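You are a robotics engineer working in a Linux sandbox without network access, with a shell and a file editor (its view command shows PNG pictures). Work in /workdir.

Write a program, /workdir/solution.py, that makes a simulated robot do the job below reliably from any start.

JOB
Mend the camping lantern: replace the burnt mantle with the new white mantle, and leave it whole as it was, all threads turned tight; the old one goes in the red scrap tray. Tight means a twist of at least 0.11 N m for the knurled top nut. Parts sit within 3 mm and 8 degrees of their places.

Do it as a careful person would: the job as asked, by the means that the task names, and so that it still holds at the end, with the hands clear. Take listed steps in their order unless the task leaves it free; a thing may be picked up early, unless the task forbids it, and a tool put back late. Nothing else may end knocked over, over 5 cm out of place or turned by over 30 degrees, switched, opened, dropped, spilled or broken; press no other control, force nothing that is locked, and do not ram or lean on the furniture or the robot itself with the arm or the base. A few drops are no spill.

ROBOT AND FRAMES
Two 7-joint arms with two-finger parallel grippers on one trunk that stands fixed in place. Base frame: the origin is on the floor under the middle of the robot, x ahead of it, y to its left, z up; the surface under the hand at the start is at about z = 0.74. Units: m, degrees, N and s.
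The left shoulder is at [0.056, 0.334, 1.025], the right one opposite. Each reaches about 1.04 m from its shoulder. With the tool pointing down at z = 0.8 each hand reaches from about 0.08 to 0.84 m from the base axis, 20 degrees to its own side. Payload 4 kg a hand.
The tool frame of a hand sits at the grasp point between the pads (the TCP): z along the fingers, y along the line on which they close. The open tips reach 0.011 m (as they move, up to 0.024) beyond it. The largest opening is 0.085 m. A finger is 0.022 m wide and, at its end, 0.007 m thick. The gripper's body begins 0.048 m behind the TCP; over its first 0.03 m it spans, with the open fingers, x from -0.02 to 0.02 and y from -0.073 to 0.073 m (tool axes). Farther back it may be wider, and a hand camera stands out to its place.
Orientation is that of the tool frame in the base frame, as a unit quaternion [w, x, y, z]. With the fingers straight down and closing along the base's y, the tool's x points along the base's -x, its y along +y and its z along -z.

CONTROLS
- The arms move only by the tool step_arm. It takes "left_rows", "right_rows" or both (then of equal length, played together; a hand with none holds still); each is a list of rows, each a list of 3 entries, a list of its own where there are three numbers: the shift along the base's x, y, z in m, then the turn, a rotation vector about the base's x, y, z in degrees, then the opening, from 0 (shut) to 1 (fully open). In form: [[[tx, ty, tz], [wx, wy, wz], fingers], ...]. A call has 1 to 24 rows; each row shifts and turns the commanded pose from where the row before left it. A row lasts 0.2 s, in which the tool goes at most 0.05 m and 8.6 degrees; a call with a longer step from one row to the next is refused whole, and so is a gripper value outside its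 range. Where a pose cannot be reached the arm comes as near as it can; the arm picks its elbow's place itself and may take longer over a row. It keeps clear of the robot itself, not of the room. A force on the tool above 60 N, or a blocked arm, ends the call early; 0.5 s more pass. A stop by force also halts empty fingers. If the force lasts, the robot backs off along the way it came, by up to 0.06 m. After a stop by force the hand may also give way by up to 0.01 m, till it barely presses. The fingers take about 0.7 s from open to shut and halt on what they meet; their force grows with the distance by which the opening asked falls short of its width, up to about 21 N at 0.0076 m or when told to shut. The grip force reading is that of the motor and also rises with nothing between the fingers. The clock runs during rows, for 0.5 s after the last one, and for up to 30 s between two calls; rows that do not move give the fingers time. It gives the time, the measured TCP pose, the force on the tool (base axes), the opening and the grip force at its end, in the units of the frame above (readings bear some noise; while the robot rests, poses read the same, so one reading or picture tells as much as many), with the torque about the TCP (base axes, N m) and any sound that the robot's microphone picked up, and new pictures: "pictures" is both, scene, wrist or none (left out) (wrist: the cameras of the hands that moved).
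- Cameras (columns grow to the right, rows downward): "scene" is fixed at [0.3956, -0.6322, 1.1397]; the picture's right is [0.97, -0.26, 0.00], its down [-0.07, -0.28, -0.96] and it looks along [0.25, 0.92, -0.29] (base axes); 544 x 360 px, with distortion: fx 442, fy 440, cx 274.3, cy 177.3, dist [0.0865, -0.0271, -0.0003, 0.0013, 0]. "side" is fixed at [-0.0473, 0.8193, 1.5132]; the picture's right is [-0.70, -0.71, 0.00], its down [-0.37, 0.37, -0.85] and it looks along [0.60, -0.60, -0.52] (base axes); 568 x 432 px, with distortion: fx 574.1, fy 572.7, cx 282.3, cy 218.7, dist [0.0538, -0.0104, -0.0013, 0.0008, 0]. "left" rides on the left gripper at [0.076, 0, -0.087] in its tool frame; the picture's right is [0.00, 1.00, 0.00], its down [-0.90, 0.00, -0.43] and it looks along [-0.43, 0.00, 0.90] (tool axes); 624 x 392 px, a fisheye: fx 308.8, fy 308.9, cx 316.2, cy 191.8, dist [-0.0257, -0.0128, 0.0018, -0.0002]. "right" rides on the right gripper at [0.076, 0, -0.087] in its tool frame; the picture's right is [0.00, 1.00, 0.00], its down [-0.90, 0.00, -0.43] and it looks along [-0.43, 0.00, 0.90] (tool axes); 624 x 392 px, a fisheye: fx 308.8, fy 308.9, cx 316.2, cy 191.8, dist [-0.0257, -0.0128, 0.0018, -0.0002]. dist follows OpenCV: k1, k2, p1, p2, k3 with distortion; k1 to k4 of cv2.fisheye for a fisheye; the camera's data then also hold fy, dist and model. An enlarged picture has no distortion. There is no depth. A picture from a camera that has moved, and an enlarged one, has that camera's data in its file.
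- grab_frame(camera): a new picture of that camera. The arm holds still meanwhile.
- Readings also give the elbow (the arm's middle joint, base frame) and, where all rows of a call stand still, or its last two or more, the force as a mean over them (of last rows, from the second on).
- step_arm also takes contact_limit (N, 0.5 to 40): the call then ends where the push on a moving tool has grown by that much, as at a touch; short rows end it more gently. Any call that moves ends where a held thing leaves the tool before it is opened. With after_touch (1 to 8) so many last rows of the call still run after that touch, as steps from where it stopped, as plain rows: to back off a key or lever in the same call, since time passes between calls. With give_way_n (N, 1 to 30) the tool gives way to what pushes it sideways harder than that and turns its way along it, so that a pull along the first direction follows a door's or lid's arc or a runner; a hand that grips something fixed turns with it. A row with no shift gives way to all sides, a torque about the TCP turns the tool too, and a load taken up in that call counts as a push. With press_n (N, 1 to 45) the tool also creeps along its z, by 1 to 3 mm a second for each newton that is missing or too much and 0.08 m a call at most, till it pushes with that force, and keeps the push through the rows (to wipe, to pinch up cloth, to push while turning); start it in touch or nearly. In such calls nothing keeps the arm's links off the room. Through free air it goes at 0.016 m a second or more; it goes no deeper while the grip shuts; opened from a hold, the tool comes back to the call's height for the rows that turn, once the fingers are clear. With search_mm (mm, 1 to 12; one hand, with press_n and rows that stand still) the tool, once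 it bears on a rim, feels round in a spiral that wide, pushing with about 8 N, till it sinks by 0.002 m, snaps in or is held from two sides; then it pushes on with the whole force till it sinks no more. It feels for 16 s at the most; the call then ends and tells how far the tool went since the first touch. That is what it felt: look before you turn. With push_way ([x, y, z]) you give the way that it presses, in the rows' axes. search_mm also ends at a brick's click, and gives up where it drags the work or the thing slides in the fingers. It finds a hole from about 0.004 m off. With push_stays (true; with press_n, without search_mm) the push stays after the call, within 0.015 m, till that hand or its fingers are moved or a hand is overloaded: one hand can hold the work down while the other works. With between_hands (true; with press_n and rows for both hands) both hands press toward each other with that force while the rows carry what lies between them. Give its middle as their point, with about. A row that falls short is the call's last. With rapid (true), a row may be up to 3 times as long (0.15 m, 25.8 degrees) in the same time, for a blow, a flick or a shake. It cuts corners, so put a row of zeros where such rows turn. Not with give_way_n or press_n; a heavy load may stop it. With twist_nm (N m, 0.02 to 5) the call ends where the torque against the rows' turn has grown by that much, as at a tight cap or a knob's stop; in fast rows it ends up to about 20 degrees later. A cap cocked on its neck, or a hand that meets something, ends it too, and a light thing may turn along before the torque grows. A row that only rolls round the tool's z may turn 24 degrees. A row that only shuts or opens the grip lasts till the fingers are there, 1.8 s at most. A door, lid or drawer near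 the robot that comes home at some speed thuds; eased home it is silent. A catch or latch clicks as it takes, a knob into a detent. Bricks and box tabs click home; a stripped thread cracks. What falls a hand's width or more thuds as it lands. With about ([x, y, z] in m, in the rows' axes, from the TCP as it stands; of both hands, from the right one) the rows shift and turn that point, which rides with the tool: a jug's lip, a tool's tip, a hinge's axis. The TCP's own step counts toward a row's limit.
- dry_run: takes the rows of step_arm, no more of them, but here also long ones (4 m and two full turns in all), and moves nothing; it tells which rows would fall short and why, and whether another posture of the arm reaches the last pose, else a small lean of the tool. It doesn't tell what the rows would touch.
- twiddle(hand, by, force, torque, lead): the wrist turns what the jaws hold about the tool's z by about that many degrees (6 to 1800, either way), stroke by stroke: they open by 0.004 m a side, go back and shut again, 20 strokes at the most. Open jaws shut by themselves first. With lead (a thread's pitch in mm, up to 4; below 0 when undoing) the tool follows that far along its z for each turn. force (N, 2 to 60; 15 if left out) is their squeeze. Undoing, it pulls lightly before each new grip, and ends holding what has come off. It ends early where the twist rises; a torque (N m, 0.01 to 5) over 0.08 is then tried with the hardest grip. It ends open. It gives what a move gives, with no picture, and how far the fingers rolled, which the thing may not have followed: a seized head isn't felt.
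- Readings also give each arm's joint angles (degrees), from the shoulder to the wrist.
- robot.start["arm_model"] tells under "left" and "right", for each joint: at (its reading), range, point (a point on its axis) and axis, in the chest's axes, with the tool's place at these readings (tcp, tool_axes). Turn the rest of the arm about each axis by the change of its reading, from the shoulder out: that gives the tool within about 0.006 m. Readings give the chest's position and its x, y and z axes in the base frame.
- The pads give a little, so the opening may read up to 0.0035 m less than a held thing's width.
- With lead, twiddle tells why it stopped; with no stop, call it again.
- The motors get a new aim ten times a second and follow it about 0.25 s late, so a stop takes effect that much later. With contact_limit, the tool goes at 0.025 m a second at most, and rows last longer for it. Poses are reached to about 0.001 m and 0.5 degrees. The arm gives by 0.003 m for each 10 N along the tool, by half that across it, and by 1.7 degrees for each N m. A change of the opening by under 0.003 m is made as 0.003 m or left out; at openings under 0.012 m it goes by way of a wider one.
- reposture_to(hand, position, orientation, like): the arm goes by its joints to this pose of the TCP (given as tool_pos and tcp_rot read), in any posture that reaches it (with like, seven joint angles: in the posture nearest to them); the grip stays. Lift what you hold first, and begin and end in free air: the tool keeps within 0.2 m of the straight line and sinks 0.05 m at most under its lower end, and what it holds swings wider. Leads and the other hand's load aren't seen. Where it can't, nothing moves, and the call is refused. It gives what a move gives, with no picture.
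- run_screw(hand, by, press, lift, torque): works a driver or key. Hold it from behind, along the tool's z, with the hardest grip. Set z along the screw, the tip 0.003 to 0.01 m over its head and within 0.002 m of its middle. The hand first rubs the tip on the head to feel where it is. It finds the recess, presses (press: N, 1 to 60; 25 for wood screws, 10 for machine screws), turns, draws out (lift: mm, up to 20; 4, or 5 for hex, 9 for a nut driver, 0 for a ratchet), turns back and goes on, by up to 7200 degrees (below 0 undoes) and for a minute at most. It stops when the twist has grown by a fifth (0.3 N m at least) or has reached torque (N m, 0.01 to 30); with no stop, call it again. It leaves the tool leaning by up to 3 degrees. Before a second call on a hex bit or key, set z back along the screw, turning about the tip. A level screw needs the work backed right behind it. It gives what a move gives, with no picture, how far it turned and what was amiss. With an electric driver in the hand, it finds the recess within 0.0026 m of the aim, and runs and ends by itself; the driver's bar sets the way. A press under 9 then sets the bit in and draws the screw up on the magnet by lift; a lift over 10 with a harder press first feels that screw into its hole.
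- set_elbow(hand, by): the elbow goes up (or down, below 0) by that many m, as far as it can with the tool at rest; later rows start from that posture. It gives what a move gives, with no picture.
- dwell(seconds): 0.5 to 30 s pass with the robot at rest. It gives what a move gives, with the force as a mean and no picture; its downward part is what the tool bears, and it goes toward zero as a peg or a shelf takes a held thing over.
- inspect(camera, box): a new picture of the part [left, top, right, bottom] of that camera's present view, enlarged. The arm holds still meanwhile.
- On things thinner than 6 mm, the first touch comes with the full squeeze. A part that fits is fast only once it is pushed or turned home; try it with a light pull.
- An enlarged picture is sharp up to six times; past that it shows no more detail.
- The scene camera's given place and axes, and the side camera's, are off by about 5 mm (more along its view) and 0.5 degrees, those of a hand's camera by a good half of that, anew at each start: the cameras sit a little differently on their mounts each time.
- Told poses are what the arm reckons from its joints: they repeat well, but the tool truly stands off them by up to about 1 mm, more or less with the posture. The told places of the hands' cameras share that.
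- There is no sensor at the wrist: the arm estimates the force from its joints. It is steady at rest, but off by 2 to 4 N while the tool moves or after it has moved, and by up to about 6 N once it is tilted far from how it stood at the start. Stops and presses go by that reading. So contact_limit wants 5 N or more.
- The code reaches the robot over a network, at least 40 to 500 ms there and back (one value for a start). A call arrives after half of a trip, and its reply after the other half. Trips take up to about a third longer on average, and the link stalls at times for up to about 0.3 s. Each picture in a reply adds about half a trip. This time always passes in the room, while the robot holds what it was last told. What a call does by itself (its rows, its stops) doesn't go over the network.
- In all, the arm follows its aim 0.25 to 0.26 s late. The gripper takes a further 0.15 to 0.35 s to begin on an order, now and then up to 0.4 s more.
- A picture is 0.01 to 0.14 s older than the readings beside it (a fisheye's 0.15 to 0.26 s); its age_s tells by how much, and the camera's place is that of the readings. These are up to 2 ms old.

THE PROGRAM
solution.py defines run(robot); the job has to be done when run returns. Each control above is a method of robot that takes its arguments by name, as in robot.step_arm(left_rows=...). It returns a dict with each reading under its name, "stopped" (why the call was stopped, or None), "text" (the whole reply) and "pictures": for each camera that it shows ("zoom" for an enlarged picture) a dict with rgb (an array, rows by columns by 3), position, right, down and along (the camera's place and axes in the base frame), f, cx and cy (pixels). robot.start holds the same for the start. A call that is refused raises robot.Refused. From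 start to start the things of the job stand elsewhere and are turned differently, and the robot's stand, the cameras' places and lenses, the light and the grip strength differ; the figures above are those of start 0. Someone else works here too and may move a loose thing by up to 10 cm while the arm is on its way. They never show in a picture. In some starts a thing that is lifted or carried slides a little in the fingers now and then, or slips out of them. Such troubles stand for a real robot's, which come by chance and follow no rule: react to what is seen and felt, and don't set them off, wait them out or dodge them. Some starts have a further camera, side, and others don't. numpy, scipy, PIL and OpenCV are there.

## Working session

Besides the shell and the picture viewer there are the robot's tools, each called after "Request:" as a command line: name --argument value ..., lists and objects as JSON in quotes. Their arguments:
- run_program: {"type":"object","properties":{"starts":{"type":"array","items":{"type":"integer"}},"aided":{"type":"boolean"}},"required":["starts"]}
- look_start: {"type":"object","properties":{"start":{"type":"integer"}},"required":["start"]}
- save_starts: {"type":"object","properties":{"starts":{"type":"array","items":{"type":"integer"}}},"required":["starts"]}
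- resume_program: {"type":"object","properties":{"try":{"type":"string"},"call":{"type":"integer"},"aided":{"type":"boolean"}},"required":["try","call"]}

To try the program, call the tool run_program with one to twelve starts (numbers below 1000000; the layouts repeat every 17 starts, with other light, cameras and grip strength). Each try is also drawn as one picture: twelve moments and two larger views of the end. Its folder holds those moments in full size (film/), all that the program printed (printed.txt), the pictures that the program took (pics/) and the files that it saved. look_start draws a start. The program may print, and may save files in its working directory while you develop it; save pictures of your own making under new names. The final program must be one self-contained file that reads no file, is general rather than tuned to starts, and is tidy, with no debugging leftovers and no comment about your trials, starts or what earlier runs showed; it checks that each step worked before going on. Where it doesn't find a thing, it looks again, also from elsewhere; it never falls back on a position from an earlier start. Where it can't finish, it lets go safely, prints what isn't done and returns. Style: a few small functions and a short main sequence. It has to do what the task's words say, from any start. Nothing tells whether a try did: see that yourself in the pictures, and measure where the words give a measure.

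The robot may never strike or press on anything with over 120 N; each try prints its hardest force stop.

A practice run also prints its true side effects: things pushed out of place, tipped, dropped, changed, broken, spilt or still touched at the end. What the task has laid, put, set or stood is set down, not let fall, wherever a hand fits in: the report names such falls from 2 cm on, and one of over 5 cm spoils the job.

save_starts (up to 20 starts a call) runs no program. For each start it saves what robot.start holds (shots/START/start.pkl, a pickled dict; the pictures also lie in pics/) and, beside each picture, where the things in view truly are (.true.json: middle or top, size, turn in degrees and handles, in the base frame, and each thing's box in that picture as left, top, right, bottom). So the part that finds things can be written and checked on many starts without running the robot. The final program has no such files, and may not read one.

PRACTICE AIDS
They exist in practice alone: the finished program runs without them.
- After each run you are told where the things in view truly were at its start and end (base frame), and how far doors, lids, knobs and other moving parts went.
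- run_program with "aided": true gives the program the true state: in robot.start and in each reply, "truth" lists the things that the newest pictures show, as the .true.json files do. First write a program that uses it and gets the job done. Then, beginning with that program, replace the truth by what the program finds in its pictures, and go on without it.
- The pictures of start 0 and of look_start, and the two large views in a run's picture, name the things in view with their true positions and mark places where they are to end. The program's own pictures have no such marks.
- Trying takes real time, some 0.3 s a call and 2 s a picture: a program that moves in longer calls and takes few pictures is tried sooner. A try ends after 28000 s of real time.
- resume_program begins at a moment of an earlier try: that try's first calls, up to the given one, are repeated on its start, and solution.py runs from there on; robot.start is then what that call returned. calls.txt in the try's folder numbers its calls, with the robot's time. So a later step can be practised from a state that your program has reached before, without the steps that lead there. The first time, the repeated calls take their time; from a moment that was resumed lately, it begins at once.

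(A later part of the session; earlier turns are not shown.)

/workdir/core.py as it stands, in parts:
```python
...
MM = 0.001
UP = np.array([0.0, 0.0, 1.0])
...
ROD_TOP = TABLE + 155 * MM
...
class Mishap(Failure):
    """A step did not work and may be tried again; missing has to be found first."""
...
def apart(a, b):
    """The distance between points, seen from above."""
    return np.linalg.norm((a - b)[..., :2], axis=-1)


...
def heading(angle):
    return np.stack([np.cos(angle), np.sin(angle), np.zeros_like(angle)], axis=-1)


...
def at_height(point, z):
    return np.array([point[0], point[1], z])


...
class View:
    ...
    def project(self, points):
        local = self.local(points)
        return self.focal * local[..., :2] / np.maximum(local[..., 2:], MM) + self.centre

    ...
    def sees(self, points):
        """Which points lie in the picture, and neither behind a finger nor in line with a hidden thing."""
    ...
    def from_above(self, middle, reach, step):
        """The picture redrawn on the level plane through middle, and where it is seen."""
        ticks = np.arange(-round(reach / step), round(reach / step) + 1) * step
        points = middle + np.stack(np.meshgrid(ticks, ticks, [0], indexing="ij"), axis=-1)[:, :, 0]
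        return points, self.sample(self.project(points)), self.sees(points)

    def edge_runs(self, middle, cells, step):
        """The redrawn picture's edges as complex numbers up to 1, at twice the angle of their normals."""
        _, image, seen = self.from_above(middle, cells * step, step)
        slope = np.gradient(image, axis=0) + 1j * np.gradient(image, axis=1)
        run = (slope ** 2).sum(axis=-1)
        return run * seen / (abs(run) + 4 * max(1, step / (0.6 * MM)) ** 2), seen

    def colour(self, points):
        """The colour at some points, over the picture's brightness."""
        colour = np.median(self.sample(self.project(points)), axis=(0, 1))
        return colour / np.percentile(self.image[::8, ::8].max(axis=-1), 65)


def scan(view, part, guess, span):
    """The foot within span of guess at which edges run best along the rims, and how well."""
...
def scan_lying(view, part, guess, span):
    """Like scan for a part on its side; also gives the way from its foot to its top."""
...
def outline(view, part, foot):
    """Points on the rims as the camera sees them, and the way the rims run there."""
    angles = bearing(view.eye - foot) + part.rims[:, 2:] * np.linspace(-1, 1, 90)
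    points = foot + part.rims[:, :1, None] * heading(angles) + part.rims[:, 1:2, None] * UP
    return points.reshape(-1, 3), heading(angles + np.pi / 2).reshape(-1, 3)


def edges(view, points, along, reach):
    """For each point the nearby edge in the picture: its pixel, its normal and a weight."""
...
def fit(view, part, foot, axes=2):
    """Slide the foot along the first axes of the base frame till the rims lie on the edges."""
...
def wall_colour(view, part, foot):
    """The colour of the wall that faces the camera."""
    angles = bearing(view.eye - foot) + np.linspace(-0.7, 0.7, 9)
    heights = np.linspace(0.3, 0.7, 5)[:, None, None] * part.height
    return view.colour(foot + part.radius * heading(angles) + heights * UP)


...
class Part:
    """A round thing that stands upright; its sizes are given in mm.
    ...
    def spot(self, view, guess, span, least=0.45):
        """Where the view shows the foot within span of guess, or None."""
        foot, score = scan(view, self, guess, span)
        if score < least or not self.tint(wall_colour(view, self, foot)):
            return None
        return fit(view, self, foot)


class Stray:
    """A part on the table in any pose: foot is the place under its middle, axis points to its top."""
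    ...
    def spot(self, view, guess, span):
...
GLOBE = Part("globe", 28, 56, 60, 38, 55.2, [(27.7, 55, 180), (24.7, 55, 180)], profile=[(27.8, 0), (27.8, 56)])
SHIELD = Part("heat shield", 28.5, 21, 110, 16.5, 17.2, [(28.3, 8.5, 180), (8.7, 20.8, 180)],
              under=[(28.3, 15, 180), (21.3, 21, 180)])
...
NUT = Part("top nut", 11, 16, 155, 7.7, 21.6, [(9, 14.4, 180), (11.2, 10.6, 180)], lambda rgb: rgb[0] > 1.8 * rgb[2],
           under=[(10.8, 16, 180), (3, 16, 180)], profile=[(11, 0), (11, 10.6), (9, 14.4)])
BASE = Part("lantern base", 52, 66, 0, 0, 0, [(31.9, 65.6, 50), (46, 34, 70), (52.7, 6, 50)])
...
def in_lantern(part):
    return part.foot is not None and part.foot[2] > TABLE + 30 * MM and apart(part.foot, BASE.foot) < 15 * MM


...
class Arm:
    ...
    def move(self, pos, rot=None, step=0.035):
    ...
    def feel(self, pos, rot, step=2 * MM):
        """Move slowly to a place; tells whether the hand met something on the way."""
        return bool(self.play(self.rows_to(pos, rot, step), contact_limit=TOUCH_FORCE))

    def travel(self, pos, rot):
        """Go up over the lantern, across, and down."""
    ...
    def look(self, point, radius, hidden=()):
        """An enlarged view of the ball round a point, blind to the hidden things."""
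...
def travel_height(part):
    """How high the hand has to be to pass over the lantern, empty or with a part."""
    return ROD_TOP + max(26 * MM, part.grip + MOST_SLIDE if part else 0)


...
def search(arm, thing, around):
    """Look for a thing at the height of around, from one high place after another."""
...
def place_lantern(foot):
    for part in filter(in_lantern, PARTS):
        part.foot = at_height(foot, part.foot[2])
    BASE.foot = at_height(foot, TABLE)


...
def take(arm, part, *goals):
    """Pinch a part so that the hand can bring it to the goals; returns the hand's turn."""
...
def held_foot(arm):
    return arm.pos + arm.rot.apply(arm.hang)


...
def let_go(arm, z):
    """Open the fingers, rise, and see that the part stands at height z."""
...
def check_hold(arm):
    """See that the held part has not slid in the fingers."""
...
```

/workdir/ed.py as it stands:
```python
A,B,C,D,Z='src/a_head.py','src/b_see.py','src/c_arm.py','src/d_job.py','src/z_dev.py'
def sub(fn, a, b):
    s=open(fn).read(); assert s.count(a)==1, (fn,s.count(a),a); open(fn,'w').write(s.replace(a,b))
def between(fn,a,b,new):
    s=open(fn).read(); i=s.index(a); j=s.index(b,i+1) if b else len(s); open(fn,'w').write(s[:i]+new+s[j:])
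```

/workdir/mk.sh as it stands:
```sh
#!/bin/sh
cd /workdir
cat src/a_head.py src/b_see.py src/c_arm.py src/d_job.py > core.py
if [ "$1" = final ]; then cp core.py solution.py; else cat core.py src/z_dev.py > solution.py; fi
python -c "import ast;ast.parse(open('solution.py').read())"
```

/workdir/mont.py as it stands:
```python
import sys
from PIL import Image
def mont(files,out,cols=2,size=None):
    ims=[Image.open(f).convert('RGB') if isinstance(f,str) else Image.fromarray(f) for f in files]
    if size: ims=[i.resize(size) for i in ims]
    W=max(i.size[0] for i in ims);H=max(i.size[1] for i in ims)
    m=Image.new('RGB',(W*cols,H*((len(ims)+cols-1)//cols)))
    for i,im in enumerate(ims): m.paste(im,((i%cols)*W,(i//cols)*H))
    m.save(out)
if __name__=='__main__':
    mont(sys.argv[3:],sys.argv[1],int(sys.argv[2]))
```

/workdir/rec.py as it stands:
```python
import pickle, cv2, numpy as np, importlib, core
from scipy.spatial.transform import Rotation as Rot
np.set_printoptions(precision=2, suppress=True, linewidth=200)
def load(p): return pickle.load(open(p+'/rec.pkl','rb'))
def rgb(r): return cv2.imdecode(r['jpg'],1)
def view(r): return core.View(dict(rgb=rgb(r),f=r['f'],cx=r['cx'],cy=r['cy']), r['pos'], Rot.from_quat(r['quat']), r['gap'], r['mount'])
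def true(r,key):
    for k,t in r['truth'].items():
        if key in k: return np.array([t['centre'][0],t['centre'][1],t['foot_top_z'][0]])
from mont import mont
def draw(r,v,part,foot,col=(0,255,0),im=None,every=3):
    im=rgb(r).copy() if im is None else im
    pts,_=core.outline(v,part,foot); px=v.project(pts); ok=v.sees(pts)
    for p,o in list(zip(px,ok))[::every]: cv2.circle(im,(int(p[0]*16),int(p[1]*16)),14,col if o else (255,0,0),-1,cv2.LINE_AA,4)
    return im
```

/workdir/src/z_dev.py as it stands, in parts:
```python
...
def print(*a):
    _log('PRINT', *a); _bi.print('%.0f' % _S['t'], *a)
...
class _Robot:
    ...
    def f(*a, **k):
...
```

Request:
run_program --starts '[59,64,58,54,67,61]' --aided true

```text
start 59: the program ran to its end; ended at 1081 s after 454 calls; force stops 0; side effects: none; picture: runs/020_start59/film.png
truly, at the start (base frame, m): lantern base middle [0.605, -0.112, 0.818], turned -82.0 degrees; white mantle middle [0.565, -0.218, 0.758], turned -66.0 degrees; lantern globe middle [0.605, -0.112, 0.828], turned -82.0 degrees; heat shield middle [0.605, -0.112, 0.86], turned -82.0 degrees; lantern hood middle [0.605, -0.112, 0.876], turned -82.0 degrees; knurled top nut middle [0.605, -0.112, 0.897], turned -82.0 degrees; burnt mantle middle [0.605, -0.112, 0.824], turned -82.0 degrees; red scrap tray top [0.74, -0.22, 0.744], turned -90.0 degrees
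truly, at the end (base frame, m): lantern base middle [0.605, -0.112, 0.818], turned -82.0 degrees; white mantle middle [0.605, -0.112, 0.824], turned -67.0 degrees; lantern globe middle [0.606, -0.113, 0.828], turned -88.0 degrees; heat shield middle [0.606, -0.112, 0.86], turned -96.0 degrees; lantern hood middle [0.606, -0.112, 0.876], turned -83.0 degrees; knurled top nut middle [0.605, -0.112, 0.903], turned -125.0 degrees; burnt mantle middle [0.743, -0.22, 0.762], turned -98.0 degrees; red scrap tray top [0.74, -0.22, 0.744], turned -90.0 degrees
441 Trying again: (test) lost heat shield.
583 Trying again: (test) lost globe.
634 Trying again: (test) lost burnt mantle.
799 Trying again: (test) lost heat shield.
844 Trying again: the heat shield slid in the fingers.
892 Trying again: the heat shield slid in the fingers.
974 Trying again: the hood slid in the fingers.
981 Trying again: the hood slipped out of the fingers.
1070 The lantern is mended.

start 64: the program ran to its end; ended at 974 s after 478 calls; force stops 0; side effects: none; picture: runs/020_start64/film.png
truly, at the start (base frame, m): lantern base middle [0.736, 0.213, 0.818], turned -88.0 degrees; white mantle middle [0.656, 0.317, 0.758], turned -113.0 degrees; lantern globe middle [0.736, 0.213, 0.828], turned -88.0 degrees; heat shield middle [0.736, 0.213, 0.86], turned -88.0 degrees; lantern hood middle [0.736, 0.213, 0.876], turned -88.0 degrees; knurled top nut middle [0.736, 0.213, 0.897], turned -88.0 degrees; burnt mantle middle [0.736, 0.213, 0.824], turned -88.0 degrees; red scrap tray top [0.69, -0.07, 0.744], turned -90.0 degrees; red scrap tray middle [0.69, -0.07, 0.752], turned -90.0 degrees
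truly, at the end (base frame, m): lantern base middle [0.737, 0.212, 0.818], turned -88.0 degrees; white mantle middle [0.737, 0.212, 0.824], turned -119.0 degrees; lantern globe middle [0.737, 0.213, 0.828], turned 77.0 degrees; heat shield middle [0.737, 0.212, 0.86], turned 137.0 degrees; lantern hood middle [0.737, 0.212, 0.876], turned -88.0 degrees; knurled top nut middle [0.737, 0.212, 0.903], turned -106.0 degrees; burnt mantle middle [0.692, -0.069, 0.762], turned -83.0 degrees; red scrap tray top [0.69, -0.07, 0.744], turned -90.0 degrees
402 Trying again: (test) lost heat shield.
551 Trying again: (test) lost burnt mantle.
621 Trying again: (test) lost white mantle.
685 Trying again: (test) lost globe.
964 The lantern is mended.

start 58: the program ran to its end; ended at 1315 s after 512 calls; force stops 0; side effects: none; picture: runs/020_start58/film.png
truly, at the start (base frame, m): lantern base middle [0.703, 0.148, 0.818], turned -49.0 degrees; white mantle middle [0.452, 0.009, 0.758], turned -120.0 degrees; lantern globe middle [0.703, 0.148, 0.828], turned -49.0 degrees; heat shield middle [0.703, 0.148, 0.86], turned -49.0 degrees; lantern hood middle [0.703, 0.148, 0.876], turned -49.0 degrees; knurled top nut middle [0.703, 0.148, 0.897], turned -49.0 degrees; burnt mantle middle [0.703, 0.148, 0.824], turned -49.0 degrees; red scrap tray top [0.69, -0.12, 0.744], turned -90.0 degrees
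truly, at the end (base frame, m): lantern base middle [0.703, 0.148, 0.818], turned -48.0 degrees; white mantle middle [0.703, 0.147, 0.824], turned -121.0 degrees; lantern globe middle [0.703, 0.148, 0.828], turned -48.0 degrees; heat shield middle [0.703, 0.148, 0.86], turned -37.0 degrees; lantern hood middle [0.702, 0.148, 0.876], turned -54.0 degrees; knurled top nut middle [0.703, 0.148, 0.903], turned 105.0 degrees; burnt mantle middle [0.691, -0.122, 0.762], turned 65.0 degrees; red scrap tray top [0.69, -0.12, 0.744], turned -90.0 degrees
384 Trying again: (test) lost top nut.
566 Trying again: (test) lost heat shield.
685 Trying again: (test) lost burnt mantle.
1066 Trying again: (test) lost hood.
1140 Trying again: the fingers did not get the top nut.
1303 The lantern is mended.

start 54: the program ran to its end; ended at 1169 s after 575 calls; force stops 0; side effects: none; picture: runs/020_start54/film.png
truly, at the start (base frame, m): lantern base middle [0.599, 0.162, 0.818], turned -161.0 degrees; white mantle middle [0.71, 0.03, 0.758], turned -35.0 degrees; lantern globe middle [0.599, 0.162, 0.828], turned -161.0 degrees; heat shield middle [0.599, 0.162, 0.86], turned -161.0 degrees; lantern hood middle [0.599, 0.162, 0.876], turned -161.0 degrees; knurled top nut middle [0.599, 0.162, 0.897], turned -161.0 degrees; burnt mantle middle [0.599, 0.162, 0.824], turned -161.0 degrees; red scrap tray top [0.69, -0.12, 0.744], turned -90.0 degrees; red scrap tray middle [0.69, -0.12, 0.752], turned -90.0 degrees
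truly, at the end (base frame, m): lantern base middle [0.6, 0.161, 0.818], turned -161.0 degrees; white mantle middle [0.6, 0.161, 0.824], turned -34.0 degrees; lantern globe middle [0.599, 0.161, 0.828], turned -162.0 degrees; heat shield middle [0.6, 0.161, 0.86], turned -142.0 degrees; lantern hood middle [0.6, 0.161, 0.876], turned -162.0 degrees; knurled top nut middle [0.6, 0.161, 0.903], turned -27.0 degrees; burnt mantle middle [0.692, -0.12, 0.762], turned -161.0 degrees; red scrap tray top [0.69, -0.12, 0.744], turned -90.0 degrees
358 Trying again: (test) lost top nut.
526 Trying again: (test) lost hood.
755 Trying again: (test) lost heat shield.
804 Trying again: the heat shield slid in the fingers.
861 Trying again: the heat shield slid in the fingers.
970 Trying again: the fingers did not get the top nut.
1005 Trying again: the fingers did not get the top nut.
1160 The lantern is mended.

start 67: the program ran to its end; ended at 900 s after 481 calls; force stops 0; side effects: ln hood was dropped, not set down; ln globe was dropped, not set down; picture: runs/020_start67/film.png
truly, at the start (base frame, m): lantern base middle [0.62, 0.26, 0.818], turned -104.0 degrees; white mantle middle [0.606, 0.113, 0.758], turned -28.0 degrees; lantern globe middle [0.62, 0.26, 0.828], turned -104.0 degrees; heat shield middle [0.62, 0.26, 0.86], turned -104.0 degrees; lantern hood middle [0.62, 0.26, 0.876], turned -104.0 degrees; knurled top nut middle [0.62, 0.26, 0.897], turned -104.0 degrees; burnt mantle middle [0.62, 0.26, 0.824], turned -104.0 degrees; red scrap tray top [0.661, -0.089, 0.744], turned -166.0 degrees
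truly, at the end (base frame, m): lantern base middle [0.621, 0.26, 0.818], turned -105.0 degrees; white mantle middle [0.621, 0.26, 0.824], turned -40.0 degrees; lantern globe middle [0.621, 0.259, 0.828], turned -53.0 degrees; heat shield middle [0.621, 0.26, 0.86], turned -101.0 degrees; lantern hood middle [0.621, 0.259, 0.876], turned -11.0 degrees; knurled top nut middle [0.621, 0.26, 0.903], turned -167.0 degrees; burnt mantle middle [0.664, -0.091, 0.762], turned -97.0 degrees; red scrap tray top [0.661, -0.089, 0.744], turned -166.0 degrees
369 Trying again: (test) lost top nut.
404 Trying again: (test) lost hood.
503 Trying again: (test) lost burnt mantle.
611 Trying again: (test) lost globe.
825 Trying again: (test) lost hood.
892 The lantern is mended.

start 61: the program ran to its end; ended at 733 s after 377 calls; force stops 0; side effects: none; picture: runs/020_start61/film.png
truly, at the start (base frame, m): lantern base middle [0.675, 0.174, 0.818], turned -106.0 degrees; white mantle middle [0.504, -0.062, 0.758], turned -25.0 degrees; lantern globe middle [0.675, 0.174, 0.828], turned -106.0 degrees; heat shield middle [0.675, 0.174, 0.86], turned -106.0 degrees; lantern hood middle [0.675, 0.174, 0.876], turned -106.0 degrees; knurled top nut middle [0.675, 0.174, 0.897], turned -106.0 degrees; burnt mantle middle [0.675, 0.174, 0.824], turned -106.0 degrees; red scrap tray top [0.645, 0.004, 0.744], turned 3.0 degrees; red scrap tray middle [0.645, 0.004, 0.752], turned 3.0 degrees
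truly, at the end (base frame, m): lantern base middle [0.675, 0.174, 0.818], turned -106.0 degrees; white mantle middle [0.676, 0.174, 0.824], turned -6.0 degrees; lantern globe middle [0.675, 0.173, 0.828], turned 162.0 degrees; heat shield middle [0.675, 0.174, 0.86], turned -97.0 degrees; lantern hood middle [0.675, 0.174, 0.876], turned -107.0 degrees; knurled top nut middle [0.675, 0.174, 0.903], turned -65.0 degrees; burnt mantle middle [0.647, 0.003, 0.762], turned -98.0 degrees; red scrap tray top [0.645, 0.004, 0.744], turned 3.0 degrees
343 Trying again: (test) lost top nut.
432 Trying again: (test) lost globe.
487 Trying again: (test) lost burnt mantle.
555 Trying again: (test) lost white mantle.
628 Trying again: (test) lost globe.
710 Trying again: (test) lost top nut.
724 The lantern is mended.
```

```bash
cd /workdir; F='leave_tank\|find_lantern\|search\|find_again\|span 110\|let_go\|mount \|spot lantern'; awk '$2>=750 && $2<=1050' runs/020_start54/log.txt | grep -v "$F" | cut -c1-150; echo; awk '$2>=1125 && $2<=1175' runs/020_start58/log.txt | grep -v "$F" | cut -c1-150
```

```text
 351  755.2   stop left [546.2 180.7 943.5] [0.0, -1.7, 0.4]  ['heard: thud']
 351  755.2 DROP heat shield [546.3 180.8 925.5] from axis 56
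 351  755.2 PRINT Trying again: (test) lost heat shield.
 360  768.0   spot heat shield span 7 sc 0.20 None   T(504 184 740.0 t0 y-139) 
 365  774.9   spot heat shield span 14 sc 0.41 [504.4 183.8 740. ] d [ 0.3 -0.1] err [ 0.4 -0.2] T(504 184 740.0 t0 y-139) [0. 0. 1.]
 365  774.9 take heat shield
 365  774.9   turn [ 15. 170.   0.]
 369  781.3   spot heat shield span 20 sc 0.76 [503.3 183.4 740. ] d [-1.  -0.5] err [-0.7 -0.6] T(504 184 740.0 t0 y-139) 
 372  784.7   spot heat shield span 4 sc 0.78 [503.5 183.6 740. ] d [0.2 0.2] err [-0.5 -0.4] T(504 184 740.0 t0 y-139) 
 374  786.8   note_hold [ 3.2 -0.  18. ] w 16.5
 377  791.7   spot heat shield span 4 sc 0.71 [598.8 161.8 907.2] d [0.1 0. ] err [-0.2 -0.2] T(599 162 907.0 t0 y-142) 
 377  791.7   check_hold [ 3.1 -0.1 18. ] w 16.5
 381  800.8   stop left [596.6 160.5 890.4] [-1.3, -0.8, 0.2] stopped in row 4 (left hand): the force on the too 
 384  804.0   spot heat shield span 4 sc 0.54 [601.3 162.6 907.7] d [1.3 0.5] err [1.3 0.6] T(600 162 906.0 t4 y-143) 
 384  804.0 PRINT Trying again: the heat shield slid in the fingers.
 387  813.6   stop left [536.6 -21.3 776.9] [-0.3, 0.5, -1.0] stopped in row 17 (left hand): the force on the to 
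 390  816.6   spot heat shield span 10 sc 0.74 [540.1 -20.7 740. ] d [ 0.3 -0.2] err [ 0.1 -0.7] T(540 -20 740.0 t0 y-143) 
 396  829.3 take heat shield
 396  829.3   turn yaw 15
 400  837.0   spot heat shield span 20 sc 0.72 [540.1 -20.5 740. ] d [0.  0.2] err [ 0.1 -0.5] T(540 -20 740.0 t0 y-143) 
 403  840.4   spot heat shield span 4 sc 0.78 [540.4 -20.4 740. ] d [0.2 0.1] err [ 0.4 -0.4] T(540 -20 740.0 t0 y-143) 
 405  842.5   note_hold [-0.  -0.  17.8] w 16.5
 408  848.5   spot heat shield span 4 sc 0.73 [599.  162.  907.3] d [-0.1  0. ] err [0. 0.] T(599 162 908.0 t0 y-142) 
 408  848.5   check_hold [ 0.   0.  17.8] w 16.5
 412  857.8   stop left [600.1 161.8 888.9] [1.6, -0.6, 0.2] stopped in row 4 (left hand): the force on the too 
 415  861.0   spot heat shield span 4 sc 0.54 [600.6 161.5 907.8] d [ 1.2 -0. ] err [ 1.6 -0.5] T(599 162 904.0 t6 y-142) 
 415  861.0 PRINT Trying again: the heat shield slid in the fingers.
 418  871.0   stop left [420.5 219.5 774.9] [-1.0, 0.7, 0.3] stopped in row 18 (left hand): the force on the to 
 421  874.2   spot heat shield span 10 sc 0.74 [419.8 219.4 740. ] d [-0.6  0.1] err [-0.2 -0.6] T(420 220 740.0 t0 y-142) 
 427  884.8 take heat shield
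 427  884.8   turn yaw 15
 431  892.3   spot heat shield span 20 sc 0.69 [419.8 219.3 740. ] d [-0.  -0.1] err [-0.2 -0.7] T(420 220 740.0 t0 y-142) 
 434  895.7   spot heat shield span 4 sc 0.76 [420.  219.4 740. ] d [0.2 0.1] err [ 0.  -0.6] T(420 220 740.0 t0 y-142) 
 436  898.0   note_hold [ 0.1 -0.1 16.8] w 16.7
 439  904.1   spot heat shield span 4 sc 0.73 [599.1 161.5 909.3] d [0.1 0.1] err [ 0.1 -0.5] T(599 162 909.0 t0 y-142) 
 439  904.1   check_hold [-0.   0.  16.8] w 16.7
 443  913.0   stop left [599.7 161.1 889.9] [-1.6, 0.9, 0.6] stopped in row 3 (left hand): the force on the too 
 446  916.2   spot heat shield span 4 sc 0.72 [599.2 160.8 908.9] d [0.1 0.3] err [ 0.2 -0.2] T(599 161 908.0 t2 y-142) 
 446  916.2   check_hold [-0.1  0.3 16.8] w 16.7
 450  925.4   stop left [600.  161.  884.6] [-0.9, -1.6, 0.8] stopped in row 4 (left hand): the force on the too 
 453  929.0   spot heat shield span 10 sc 0.67 [599.6 160.8 850. ] d [-0.5 -0.3] err [-0.4 -0.2] T(600 161 850.0 t0 y-142) 
 453  929.0 take hood
 453  929.0   turn yaw 15
 457  934.7   spot hood span 20 sc 0.90 [460.8  99.5 740. ] d [ 0.  -0.4] err [-0.2 -0.5] T(461 100 740.0 t0 y-161) 
 460  938.1   spot hood span 4 sc 0.84 [460.8  99.6 740. ] d [0.  0.1] err [-0.2 -0.4] T(461 100 740.0 t0 y-161) 
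 462  940.4   note_hold [ 0.   0.1 21.2] w 31.9
 465  946.2   spot hood span 4 sc 0.86 [599.2 161.7 908.7] d [-0.2 -0.2] err [-0.8 -0.3] T(600 162 908.0 t1 y-161) 
 465  946.2   check_hold [ 0.3 -0.1 21.2] w 31.9
 468  953.3   stop left [599.9 161.7 903. ] [-1.7, 0.1, 1.0] stopped in row 21 (left hand): the force on the to 
 471  956.5   spot hood span 10 sc 0.90 [600.1 161.5 864. ] d [ 0.2 -0. ] err [ 0.1 -0.5] T(600 162 864.0 t0 y-161) 
 471  956.5 take top nut
 471  956.5   turn yaw 30
 475  963.2   spot top nut span 20 sc 0.49 [542.1 298.6 740. ] d [ 2.  -1.8] err [ 3.1 -0.4] T(539 299 737.0 t90 y0) 
 478  966.8   spot top nut span 4 sc 0.36 [541.8 299.1 740. ] d [-0.3  0.5] err [2.8 0.1] T(539 299 737.0 t90 y0) 
 480  970.1 PRINT Trying again: the fingers did not get the top nut.
 490  985.7   spot top nut span 7 sc 0.36 None   T(541 299 737.0 t90 y31) 
 495  993.3   spot top nut span 14 sc 0.78 [540.8 299.5 740. ] d [-3.  0.] err [-0.2  0.5] T(541 299 737.0 t90 y31) [-0.5  0.9  0. ]
 495  993.3 shift_stray top nut
 495  993.3   turn yaw 30
 495  993.3 pinch_stray top nut
 500 1005.3 PRINT Trying again: the fingers did not get the top nut.
 510 1020.3   spot top nut span 7 sc 0.37 None   T(557 249 736.0 t86 y45) 
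 515 1037.3   spot top nut span 14 sc 0.81 [557.8 249.5 740. ] d [0. 1.] err [0.8 0.5] T(557 249 736.0 t86 y45) [ 0.8 -0.6  0. ]
 515 1037.3 shift_stray top nut
 515 1037.3   turn yaw 52
 515 1037.3 pinch_stray top nut

 428 1126.1   spot hood span 10 sc 0.89 [703.9 148.7 864. ] d [ 0.2 -0.2] err [-0.1 -0.3] T(704 149 864.0 t0 y-53) 
 428 1126.1 take top nut
 428 1126.1   turn yaw 30
 432 1133.0   spot top nut span 20 sc 0.58 [602.4 255.4 740. ] d [-0.8  0.7] err [1.4 2.4] T(601 253 736.0 t86 y171) 
 435 1137.5   spot top nut span 4 sc 0.46 [602.8 255.3 740. ] d [ 0.5 -0.2] err [1.8 2.3] T(601 253 736.0 t86 y171) 
 436 1140.4 PRINT Trying again: the fingers did not get the top nut.
 446 1158.7   spot top nut span 7 sc 0.37 None   T(598 253 736.0 t86 y-161) 
 451 1168.3   spot top nut span 14 sc 0.79 [598.4 252.3 740. ] d [-2. -3.] err [ 0.4 -0.7] T(598 253 736.0 t86 y-161) [ 0.4 -0.9  0. ]
 451 1168.3 shift_stray top nut
 451 1168.3   turn yaw 23
 451 1168.3 pinch_stray top nut
```

```bash
cd /workdir && cat > t10.py <<'EOF'
from rec import *
import glob, re, core
from multiprocessing import Pool
P={'globe':core.GLOBE,'white mantle':core.WHITE,'burnt mantle':core.BURNT,'top nut':core.NUT}
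def work(run):
    out=[]; R={r['n']:r for r in load(run)}
    for l in open(run+'/log.txt'):
        m=re.match(r' *(\d+) .*spot (globe|white mantle|burnt mantle|top nut) span (10|14) .*T\((\S+) (\S+) (\S+) t(\d+) .*\) \[',l)
        if not m or int(m[1]) not in R: continue
        p=P[m[2]]; r=R[int(m[1])]; v=view(r)
        t=np.array([float(m[4])/1e3,float(m[5])/1e3,.74]); tilt=int(m[7])
        if not v.sees((t+[0,0,.01])[None])[0] or abs(float(m[6])-735)>8: continue
        sc=[core.scan(v,s,t,0.014)[1] if s else 0 for s in (p,p.overturned)]+[core.scan_lying(v,p,t,.014)[1]]
        out.append((m[2],'lying' if 30<tilt<150 else 'up' if tilt<30 or p is not core.NUT else 'over',*sc,run[5:],int(m[1])))
    return out
out=sum(Pool(2).map(work,sorted(glob.glob('runs/01[5-8]_*')+glob.glob('runs/020*'))),[])
for key in P:
  for pose in ('up','over','lying'):
    a=np.array([o[2:5] for o in out if o[:2]==(key,pose)])
    if len(a): print(key,pose,len(a),'up',np.percentile(a[:,0],[0,50,100]),'over',np.percentile(a[:,1],[0,50,100]),'lying',np.percentile(a[:,2],[0,50,100]),'stand-lying',np.percentile(a[:,:2].max(1)-a[:,2],[0,50,100]))
EOF
python t10.py
cat > t11.py <<'EOF'
from rec import *
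import glob, re, core, sys
def vec(s): return np.array([float(x) for x in s.split()])
for run in sorted(glob.glob(sys.argv[1])):
    L=open(run+'/log.txt').read().split('\n'); globe=base=None; cur=None; R={r['n']:r for r in load(run)}; line=''
    J={j[0]:j for j in pickle.load(open(run+'/moves.pkl','rb'))}
    for l in L:
        if m:=re.search(r'^ *\d+ +\S+ (take|mount) (.*)',l): cur=m[2]
        if m:=re.search(r'^ *(\d+).*spot globe span (10|7) sc \S+ \[(.*?)\]',l):
            g=vec(m[3])
            if g[2]>790:
                v=view(R[int(m[1])]); b=core.BASE.spot(v,np.array([*g[:2]/1e3,.74]),.005,least=.3); globe=g[:2]-b[:2]*1e3
        if m:=re.search(r'spot lantern base span 8 sc \S+ \[(.*?)\]',l): base=vec(m[1])[:2]
        if m:=re.search(r'check_hold \[(.*?)\]',l): hang=vec(m[1])/1e3
        if cur=='heat shield' and globe is not None and (m:=re.search(r'^ *(\d+).*stop (left|right) \[(.*?)\].*the force',l)):
            j=J[int(m[1])]; rot=Rot.from_quat(j[7],scalar_first=True); f=(np.array(j[6])+rot.apply(core.PINCH+hang))*1e3
            if f[2]>840: line+=f' | {"OK " if f[2]<852 else "JAM"} z{f[2]-850:.1f} held-base {f[:2]-base} held-globe {np.hypot(*(f[:2]-base-globe)):.1f}'
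    print(run[5:],'globe-base',globe,line)
EOF
python t11.py 'runs/01[67]_*' | cut -c1-250; python t11.py 'runs/020_*'| cut -c1-300
```

```text
globe up 5 up [0.73 0.77 0.85] over [0. 0. 0.] lying [0.35 0.37 0.39] stand-lying [0.36 0.41 0.5 ]
globe lying 6 up [0.26 0.28 0.29] over [0. 0. 0.] lying [0.54 0.77 0.87] stand-lying [-0.59 -0.5  -0.26]
white mantle up 6 up [0.74 0.79 0.89] over [0. 0. 0.] lying [0.44 0.51 0.67] stand-lying [0.2  0.28 0.35]
white mantle lying 2 up [0.27 0.28 0.29] over [0. 0. 0.] lying [0.66 0.68 0.7 ] stand-lying [-0.41 -0.4  -0.4 ]
burnt mantle up 2 up [0.9  0.9  0.91] over [0. 0. 0.] lying [0.55 0.55 0.56] stand-lying [0.34 0.35 0.36]
burnt mantle lying 5 up [0.25 0.3  0.34] over [0. 0. 0.] lying [0.65 0.74 0.9 ] stand-lying [-0.63 -0.46 -0.31]
top nut up 10 up [0.69 0.73 0.74] over [0.33 0.4  0.45] lying [0.79 0.8  0.84] stand-lying [-0.1  -0.09 -0.05]
top nut over 7 up [0.47 0.54 0.57] over [0.69 0.76 0.77] lying [0.77 0.79 0.87] stand-lying [-0.14 -0.06  0.  ]
top nut lying 16 up [0.49 0.58 0.65] over [0.39 0.41 0.52] lying [0.71 0.81 0.91] stand-lying [-0.38 -0.23 -0.15]
016_start35 globe-base [0.7  0.48]  | OK  z-0.0 held-base [-0.32 -0.02] held-globe 1.1
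016_start37 globe-base [ 0.21 -0.42]  | OK  z-0.3 held-base [0.27 0.3 ] held-globe 0.7
016_start38 globe-base [0.65 0.51]  | OK  z-0.1 held-base [ 0.1  -0.06] held-globe 0.8
017_start34 globe-base [-0.12 -0.71]  | OK  z0.0 held-base [ 0.39 -0.88] held-globe 0.5
017_start39 globe-base [1.13 0.25]  | OK  z0.3 held-base [ 0.4  -0.06] held-globe 0.8
017_start41 globe-base [ 0.29 -0.07]  | OK  z-0.2 held-base [0.8  0.13] held-globe 0.6
017_start43 globe-base [ 0.4  -0.29]  | OK  z0.1 held-base [-0.03 -0.56] held-globe 0.5
017_start44 globe-base [ 1.3  -0.34]  | JAM z3.7 held-base [0.52 0.31] held-globe 1.0 | OK  z-0.2 held-base [ 0.77 -0.32] held-globe 0.5
017_start46 globe-base None 
017_start48 globe-base [ 0.65 -0.51]  | OK  z-0.3 held-base [-0.23  0.1 ] held-globe 1.1
017_start49 globe-base [0.44 1.32]  | JAM z5.9 held-base [ 0.5  -0.47] held-globe 1.8 | OK  z0.1 held-base [ 0.37 -0.09] held-globe 1.4
017_start50 globe-base [0.45 0.46]  | OK  z0.2 held-base [0.54 0.13] held-globe 0.3
020_start54 globe-base [1.08 0.73]  | JAM z4.4 held-base [ 0.16 -0.56] held-globe 1.6 | JAM z3.1 held-base [1.28 0.14] held-globe 0.6 | JAM z5.1 held-base [0.33 0.09] held-globe 1.0 | OK  z-0.2 held-base [ 0.77 -0.13] held-globe 0.9
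020_start58 globe-base [ 0.22 -0.15]  | OK  z0.1 held-base [ 0.07 -0.42] held-globe 0.3
020_start59 globe-base [ 1.06 -0.51]  | OK  z-0.2 held-base [ 0.23 -0.24] held-globe 0.9
020_start61 globe-base [-0.49 -1.11]  | OK  z0.0 held-base [ 0.37 -0.73] held-globe 0.9
020_start64 globe-base [0.14 0.15]  | OK  z0.3 held-base [ 0.25 -0.31] held-globe 0.5
020_start67 globe-base [-0.31 -0.61]  | OK  z0.2 held-base [-0.11 -0.23] held-globe 0.4
```

```bash
cd /workdir && cat > t12.py <<'EOF'
from rec import *
import glob, re, core, sys
def vec(s): return np.array([float(x) for x in s.split()])
RIM=core.Part('rim',28,56,60,0,0,[(27.7,55,65),(24.7,55,65)])
ims=[]
for run in sorted(glob.glob('runs/01[67]_*')+glob.glob('runs/020_*')):
    L=open(run+'/log.txt').read().split('\n'); globe=None; cur=None; R={r['n']:r for r in load(run)}; line=''
    for l in L:
        if m:=re.search(r'^ *\d+ +\S+ (take|mount) (.*)',l): cur=m[2]
        if m:=re.search(r'^ *(\d+).*spot globe span (10|7) sc \S+ \[(.*?)\]',l):
            g=vec(m[3])
            if g[2]>790:
                v=view(R[int(m[1])]); b=core.BASE.spot(v,np.array([*g[:2]/1e3,.74]),.005,least=.3); globe=g[:2]-b[:2]*1e3
        if cur=='heat shield' and globe is not None and (m:=re.search(r'^ *(\d+).*spot lantern base span 8 sc \S+ \[(.*?)\]',l)):
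            b=vec(m[2])/1e3; r=R[int(m[1])]; v=view(r); g0=core.at_height(b,core.GLOBE.seat)
            f,s=core.scan(v,core.GLOBE,g0,.002); f=core.fit(v,core.GLOBE,f)
            f2,s2=core.scan(v,RIM,g0,.002); f2=core.fit(v,RIM,f2)
            line+=f' | full {(f-b)[:2]*1e3} {s:.2f} near {(f2-b)[:2]*1e3} {s2:.2f}'
            if len(ims)<2: ims.append(cv2.resize(draw(r,v,RIM,f2),(400,400)))
    print(run[5:],globe,line[:130])
nut=[]
for run in sorted(glob.glob('runs/01[5-8]_*')+glob.glob('runs/020*')):
    R=None
    for l in open(run+'/log.txt'):
        if m:=re.match(r' *(\d+) .*spot top nut span (10|14) .*T\((\S+) (\S+) (\S+) t(\d+) .*\) \[',l):
            R=R or {r['n']:r for r in load(run)}; r=R[int(m[1])]; v=view(r)
            c=v.project(np.array([float(m[3])/1e3,float(m[4])/1e3,.75])); k=v.focal*.02/.42
            im=cv2.resize(cv2.getRectSubPix(rgb(r),(int(2*k),int(2*k)),tuple(map(float,c))),(100,100)); cv2.putText(im,m[6],(2,12),0,.45,(0,0,255),1); nut.append(im)
nut=(nut+[nut[0]*0]*32)[:32]
cv2.imwrite('v/a.png',np.vstack([np.hstack(ims)]+[np.hstack(nut[i:i+8]) for i in range(0,32,8)])[...,::-1])
EOF
python t12.py
```

```text
016_start35 [0.7  0.48]  | full [0.3  0.45] 0.32 near [0.29 0.42] 0.74
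016_start37 [ 0.21 -0.42]  | full [ 0.41 -0.31] 0.33 near [ 0.43 -0.33] 0.70
016_start38 [0.65 0.51]  | full [0.91 0.58] 0.31 near [0.88 0.58] 0.70
017_start34 [-0.12 -0.71]  | full [ 0.15 -0.79] 0.31 near [ 0.16 -0.77] 0.68
017_start39 [1.13 0.25]  | full [1.18 0.23] 0.39 near [1.18 0.22] 0.77
017_start41 [ 0.29 -0.07]  | full [ 0.38 -0.17] 0.33 near [ 0.35 -0.18] 0.71
017_start43 [ 0.4  -0.29]  | full [ 0.37 -0.18] 0.32 near [ 0.35 -0.17] 0.66
017_start44 [ 1.3  -0.34]  | full [ 1.38 -0.22] 0.33 near [ 1.4  -0.25] 0.71 | full [0.42 0.18] 0.31 near [0.4  0.19] 0.72
017_start46 None 
017_start48 [ 0.65 -0.51]  | full [ 0.58 -0.48] 0.34 near [ 0.58 -0.48] 0.76
017_start49 [0.44 1.32]  | full [0.66 1.24] 0.28 near [0.65 1.22] 0.66 | full [0.61 1.2 ] 0.30 near [0.59 1.2 ] 0.64
017_start50 [0.45 0.46]  | full [0.67 0.63] 0.36 near [0.65 0.6 ] 0.77
020_start54 [1.08 0.73]  | full [1.22 0.59] 0.47 near [1.23 0.58] 0.57 | full [ 0.69 -0.26] 0.33 near [ 0.68 -0.29] 0.74 | full [-0.72  0.31] 0.34 near [-
020_start58 [ 0.22 -0.15]  | full [ 0.25 -0.21] 0.31 near [ 0.23 -0.17] 0.74
020_start59 [ 1.06 -0.51]  | full [ 0.78 -0.66] 0.32 near [ 0.76 -0.63] 0.75
020_start61 [-0.49 -1.11]  | full [-0.35 -1.15] 0.33 near [-0.37 -1.14] 0.72
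020_start64 [0.14 0.15]  | full [0.06 0.3 ] 0.35 near [0.06 0.32] 0.65
020_start67 [-0.31 -0.61]  | full [-0.12 -0.44] 0.33 near [-0.11 -0.46] 0.73
```

View /workdir/v/a.png

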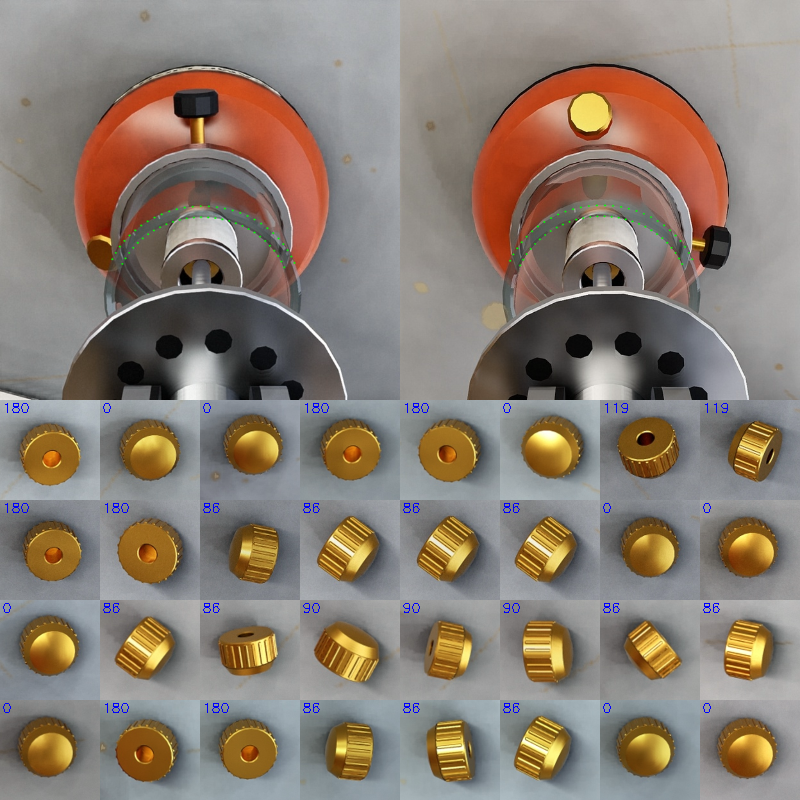

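```bash
cd /workdir && cat > t13.py <<'EOF'
from rec import *
import glob, re, core
out=[]
for run in sorted(glob.glob('runs/01[5-8]_*')+glob.glob('runs/020*')):
    R=None
    for l in open(run+'/log.txt'):
        if m:=re.match(r' *(\d+) .*spot top nut span (10|14|110) .*T\((\S+) (\S+) (\S+) t(\d+) .*\) \[',l):
            R=R or {r['n']:r for r in load(run)}; r=R[int(m[1])]; v=view(r); t=np.array([float(m[3])/1e3,float(m[4])/1e3,.74])
            if not v.sees((t+[0,0,.01])[None])[0]: continue
            f,s=max((core.scan(v,p,t,.014) for p in (core.NUT,core.NUT.overturned)),key=lambda a:a[1])
            g=[]
            for cells in (12,16):
                run_,_=v.edge_runs(f+[0,0,.016],cells,.0005); g+=[abs(run_.mean()),abs(run_).mean()]
            out.append((int(m[2])>20,30<int(m[6])<150,s,*g))
o=np.array(out)
for wide in (0,1):
  for ly in (0,1):
    a=o[(o[:,0]==wide)&(o[:,1]==ly)][:,2:]; print('wide',wide,'lying',ly,len(a),'min',a.min(0),'med',np.median(a,0),'max',a.max(0))
EOF
python t13.py
```

```text
wide 0 lying 0 17 min [0.69 0.02 0.53 0.01 0.43] med [0.73 0.26 0.85 0.19 0.87] max [0.77 0.59 0.91 0.44 0.91]
wide 0 lying 1 16 min [0.52 0.04 0.66 0.12 0.68] med [0.58 0.5  0.95 0.33 0.96] max [0.65 0.7  0.97 0.43 0.97]
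wide 1 lying 0 17 min [0.72 0.02 0.61 0.02 0.55] med [0.83 0.3  0.76 0.24 0.82] max [0.9  0.53 0.92 0.38 0.93]
wide 1 lying 1 16 min [0.53 0.13 0.84 0.08 0.84] med [0.67 0.41 0.94 0.17 0.95] max [0.73 0.53 0.96 0.32 0.96]
```

```bash
cd /workdir && python - <<'EOF'
s=open('t13.py').read()
i=s.index("            g=[]"); j=s.index("            out.append")
s=s[:i]+'''            shape=max((core.NUT,core.NUT.overturned),key=lambda p:core.scan(v,p,t,.014)[1]); f=core.fit(v,shape,f)
            _,im,_=v.from_above(f+[0,0,.016],.006,.0004); sl=np.gradient(im,axis=0)+1j*np.gradient(im,axis=1)
            lap=np.abs(cv2.Laplacian(im.sum(-1),-1))
            pts,al=core.outline(v,shape,f); px,ac,w=core.edges(v,pts,al,.0012); sc=v.focal/np.linalg.norm(f-v.eye)
            miss=np.linalg.norm(px-v.project(pts),axis=1)/sc*1e3
            g=[np.median(abs(sl).sum(-1))/im.mean(),np.median(lap)/im.mean()*10,np.median(miss),np.percentile(miss,75),(miss<.4).mean(),core.scan(v,core.Part('',0,0,0,0,0,[tuple(shape.rims[0]/[.001,.001,np.pi/180])]),f,.0005)[1]]
'''+s[j:]
open('t13.py','w').write(s)
EOF
python t13.py
```

```text
wide 0 lying 0 17 min [0.69 0.03 0.3  0.06 0.28 0.61 0.75] med [0.73 0.1  0.53 0.09 0.37 0.77 0.88] max [0.77 0.13 1.17 0.29 0.55 0.82 0.93]
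wide 0 lying 1 16 min [0.52 0.07 1.33 0.34 0.62 0.42 0.4 ] med [0.58 0.26 4.01 0.39 0.71 0.51 0.57] max [0.65 0.45 7.32 0.49 0.87 0.57 0.67]
wide 1 lying 0 17 min [0.72 0.05 0.15 0.09 0.33 0.48 0.76] med [0.83 0.08 0.26 0.24 0.55 0.64 0.86] max [0.9  0.09 0.62 0.41 0.74 0.77 0.91]
wide 1 lying 1 16 min [0.53 0.16 0.76 0.5  0.95 0.24 0.44] med [0.67 0.19 1.15 0.62 1.25 0.35 0.63] max [0.73 0.29 1.72 0.92 1.46 0.44 0.75]
```

```bash
cd /workdir && cat > e1.py <<'EOF'
from ed import *
between(B, '''    def spot(self, view, guess, span):
        part = self.part''', "class Lantern:", '''    def spot(self, view, guess, span):
        part, poses = self.part, []
        for shape in filter(None, (part, part.overturned)):
            foot, score = scan(view, shape, guess, span)
            if score > 0.5 and part.tint(wall_colour(view, part, foot)):
                poses.append((score, fit(view, shape, foot), UP if shape is part else -UP, shape.grip))
        if len(part.profile):
            foot, score, axis = scan_lying(view, part, guess, span)
            if score > 0.5 and part.tint(view.colour(view.from_above(foot + part.radius * UP, 4 * MM, MM)[0])):
                poses.append((0.84 * score, foot, axis, part.radius))  # an outline matches more easily than rims
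        if not poses:
            return None
        _, foot, self.axis, self.grip = max(poses, key=lambda pose: pose[0])
        return foot


''')
between(D, "def mount(arm, part):", "# Toppled parts", '''def aim_at_rod(arm, part):
    """Where the held part's foot has to pass the rod's tip, and where it has to end."""
    view = arm.look(BASE.foot + BASE.height / 2 * UP, BASE.radius + 20 * MM)
    foot = BASE.spot(view, BASE.foot, 8 * MM, least=0.35)
    if foot is None:
        raise Mishap("the lantern is not where it was", BASE)
    place_lantern(foot)
    if part is SHIELD:  # its collar enters the globe, which has play in its ring
        foot = 0.35 * foot + 0.65 * fit(view, GLOBE, scan(view, GLOBE, GLOBE.foot, 2 * MM)[0])
    return at_height(BASE.foot, ROD_TOP + 4 * MM), at_height(foot, part.seat)


def mount(arm, part):
    """Lower a part over the rod onto its seat."""
    if in_lantern(part):
        return
    rot = take(arm, part, BASE.foot)
    for attempt in range(7):
        arm.travel(at_height(BASE.foot, travel_height(part)), rot)
        check_hold(arm)
        aside = (attempt > 1) * 0.8 * MM * heading(attempt * 0.8 * np.pi)
        above, seated = (foot + aside - rot.apply(arm.hang) for foot in aim_at_rod(arm, part))
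        arm.move(above, rot)
        met = part.seat < ROD_TOP - 20 * MM and arm.feel(seated + 12 * MM * UP, rot, step=3 * MM)
        if not met:
            arm.feel(seated - 5 * MM * UP, rot)
        if held_foot(arm)[2] < part.seat + 2 * MM:
            let_go(arm, part.seat)
            if apart(part.foot, BASE.foot) > 3 * MM:
                raise Mishap(f"the {part.name} does not sit in its place", part)
            return
        arm.move(at_height(arm.pos, travel_height(part)), rot, step=0.01)
    raise Mishap(f"the {part.name} does not go down onto its seat")


''')
EOF
python e1.py && ./mk.sh && cat > t14.py <<'EOF'
from rec import *
import glob, re, core, collections
from multiprocessing import Pool
P={'globe':core.GLOBE,'white mantle':core.WHITE,'burnt mantle':core.BURNT,'top nut':core.NUT,'hood':core.HOOD,'heat shield':core.SHIELD}
def work(run):
    out=[]; R={r['n']:r for r in load(run)}
    for l in open(run+'/log.txt'):
        m=re.match(r' *(\d+) .*spot (.*) span (10|14) .*T\((\S+) (\S+) (\S+) t(\d+) .*\) \[',l)
        if not m or int(m[1]) not in R: continue
        p=P[m[2]]; r=R[int(m[1])]; v=view(r)
        t=np.array([float(m[4])/1e3,float(m[5])/1e3,.74]); tilt=int(m[7])
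        if not v.sees((t+[0,0,.01])[None])[0] or abs(float(m[6])-735)>8: continue
        s=core.Stray(p); f=s.spot(v,t+[.002,-.002,0],.014)
        out.append((m[2],'lying' if 30<tilt<150 else 'up' if tilt<30 else 'over', None if f is None else int(s.axis[2])))
    return out
for k,n in sorted(collections.Counter(sum(Pool(2).map(work,sorted(glob.glob('runs/01[5-8]_*')+glob.glob('runs/020*'))),[])).items(),key=str): print(k,n)
EOF
python t14.py
```

```text
('burnt mantle', 'lying', 0) 5
('burnt mantle', 'up', 1) 2
('globe', 'lying', 0) 6
('globe', 'over', 1) 1
('globe', 'up', 1) 4
('heat shield', 'over', -1) 7
('heat shield', 'up', 1) 6
('hood', 'lying', -1) 4
('hood', 'over', -1) 29
('hood', 'up', 1) 45
('top nut', 'lying', 0) 16
('top nut', 'over', -1) 7
('top nut', 'up', 1) 10
('white mantle', 'lying', 0) 2
('white mantle', 'up', 1) 6
```

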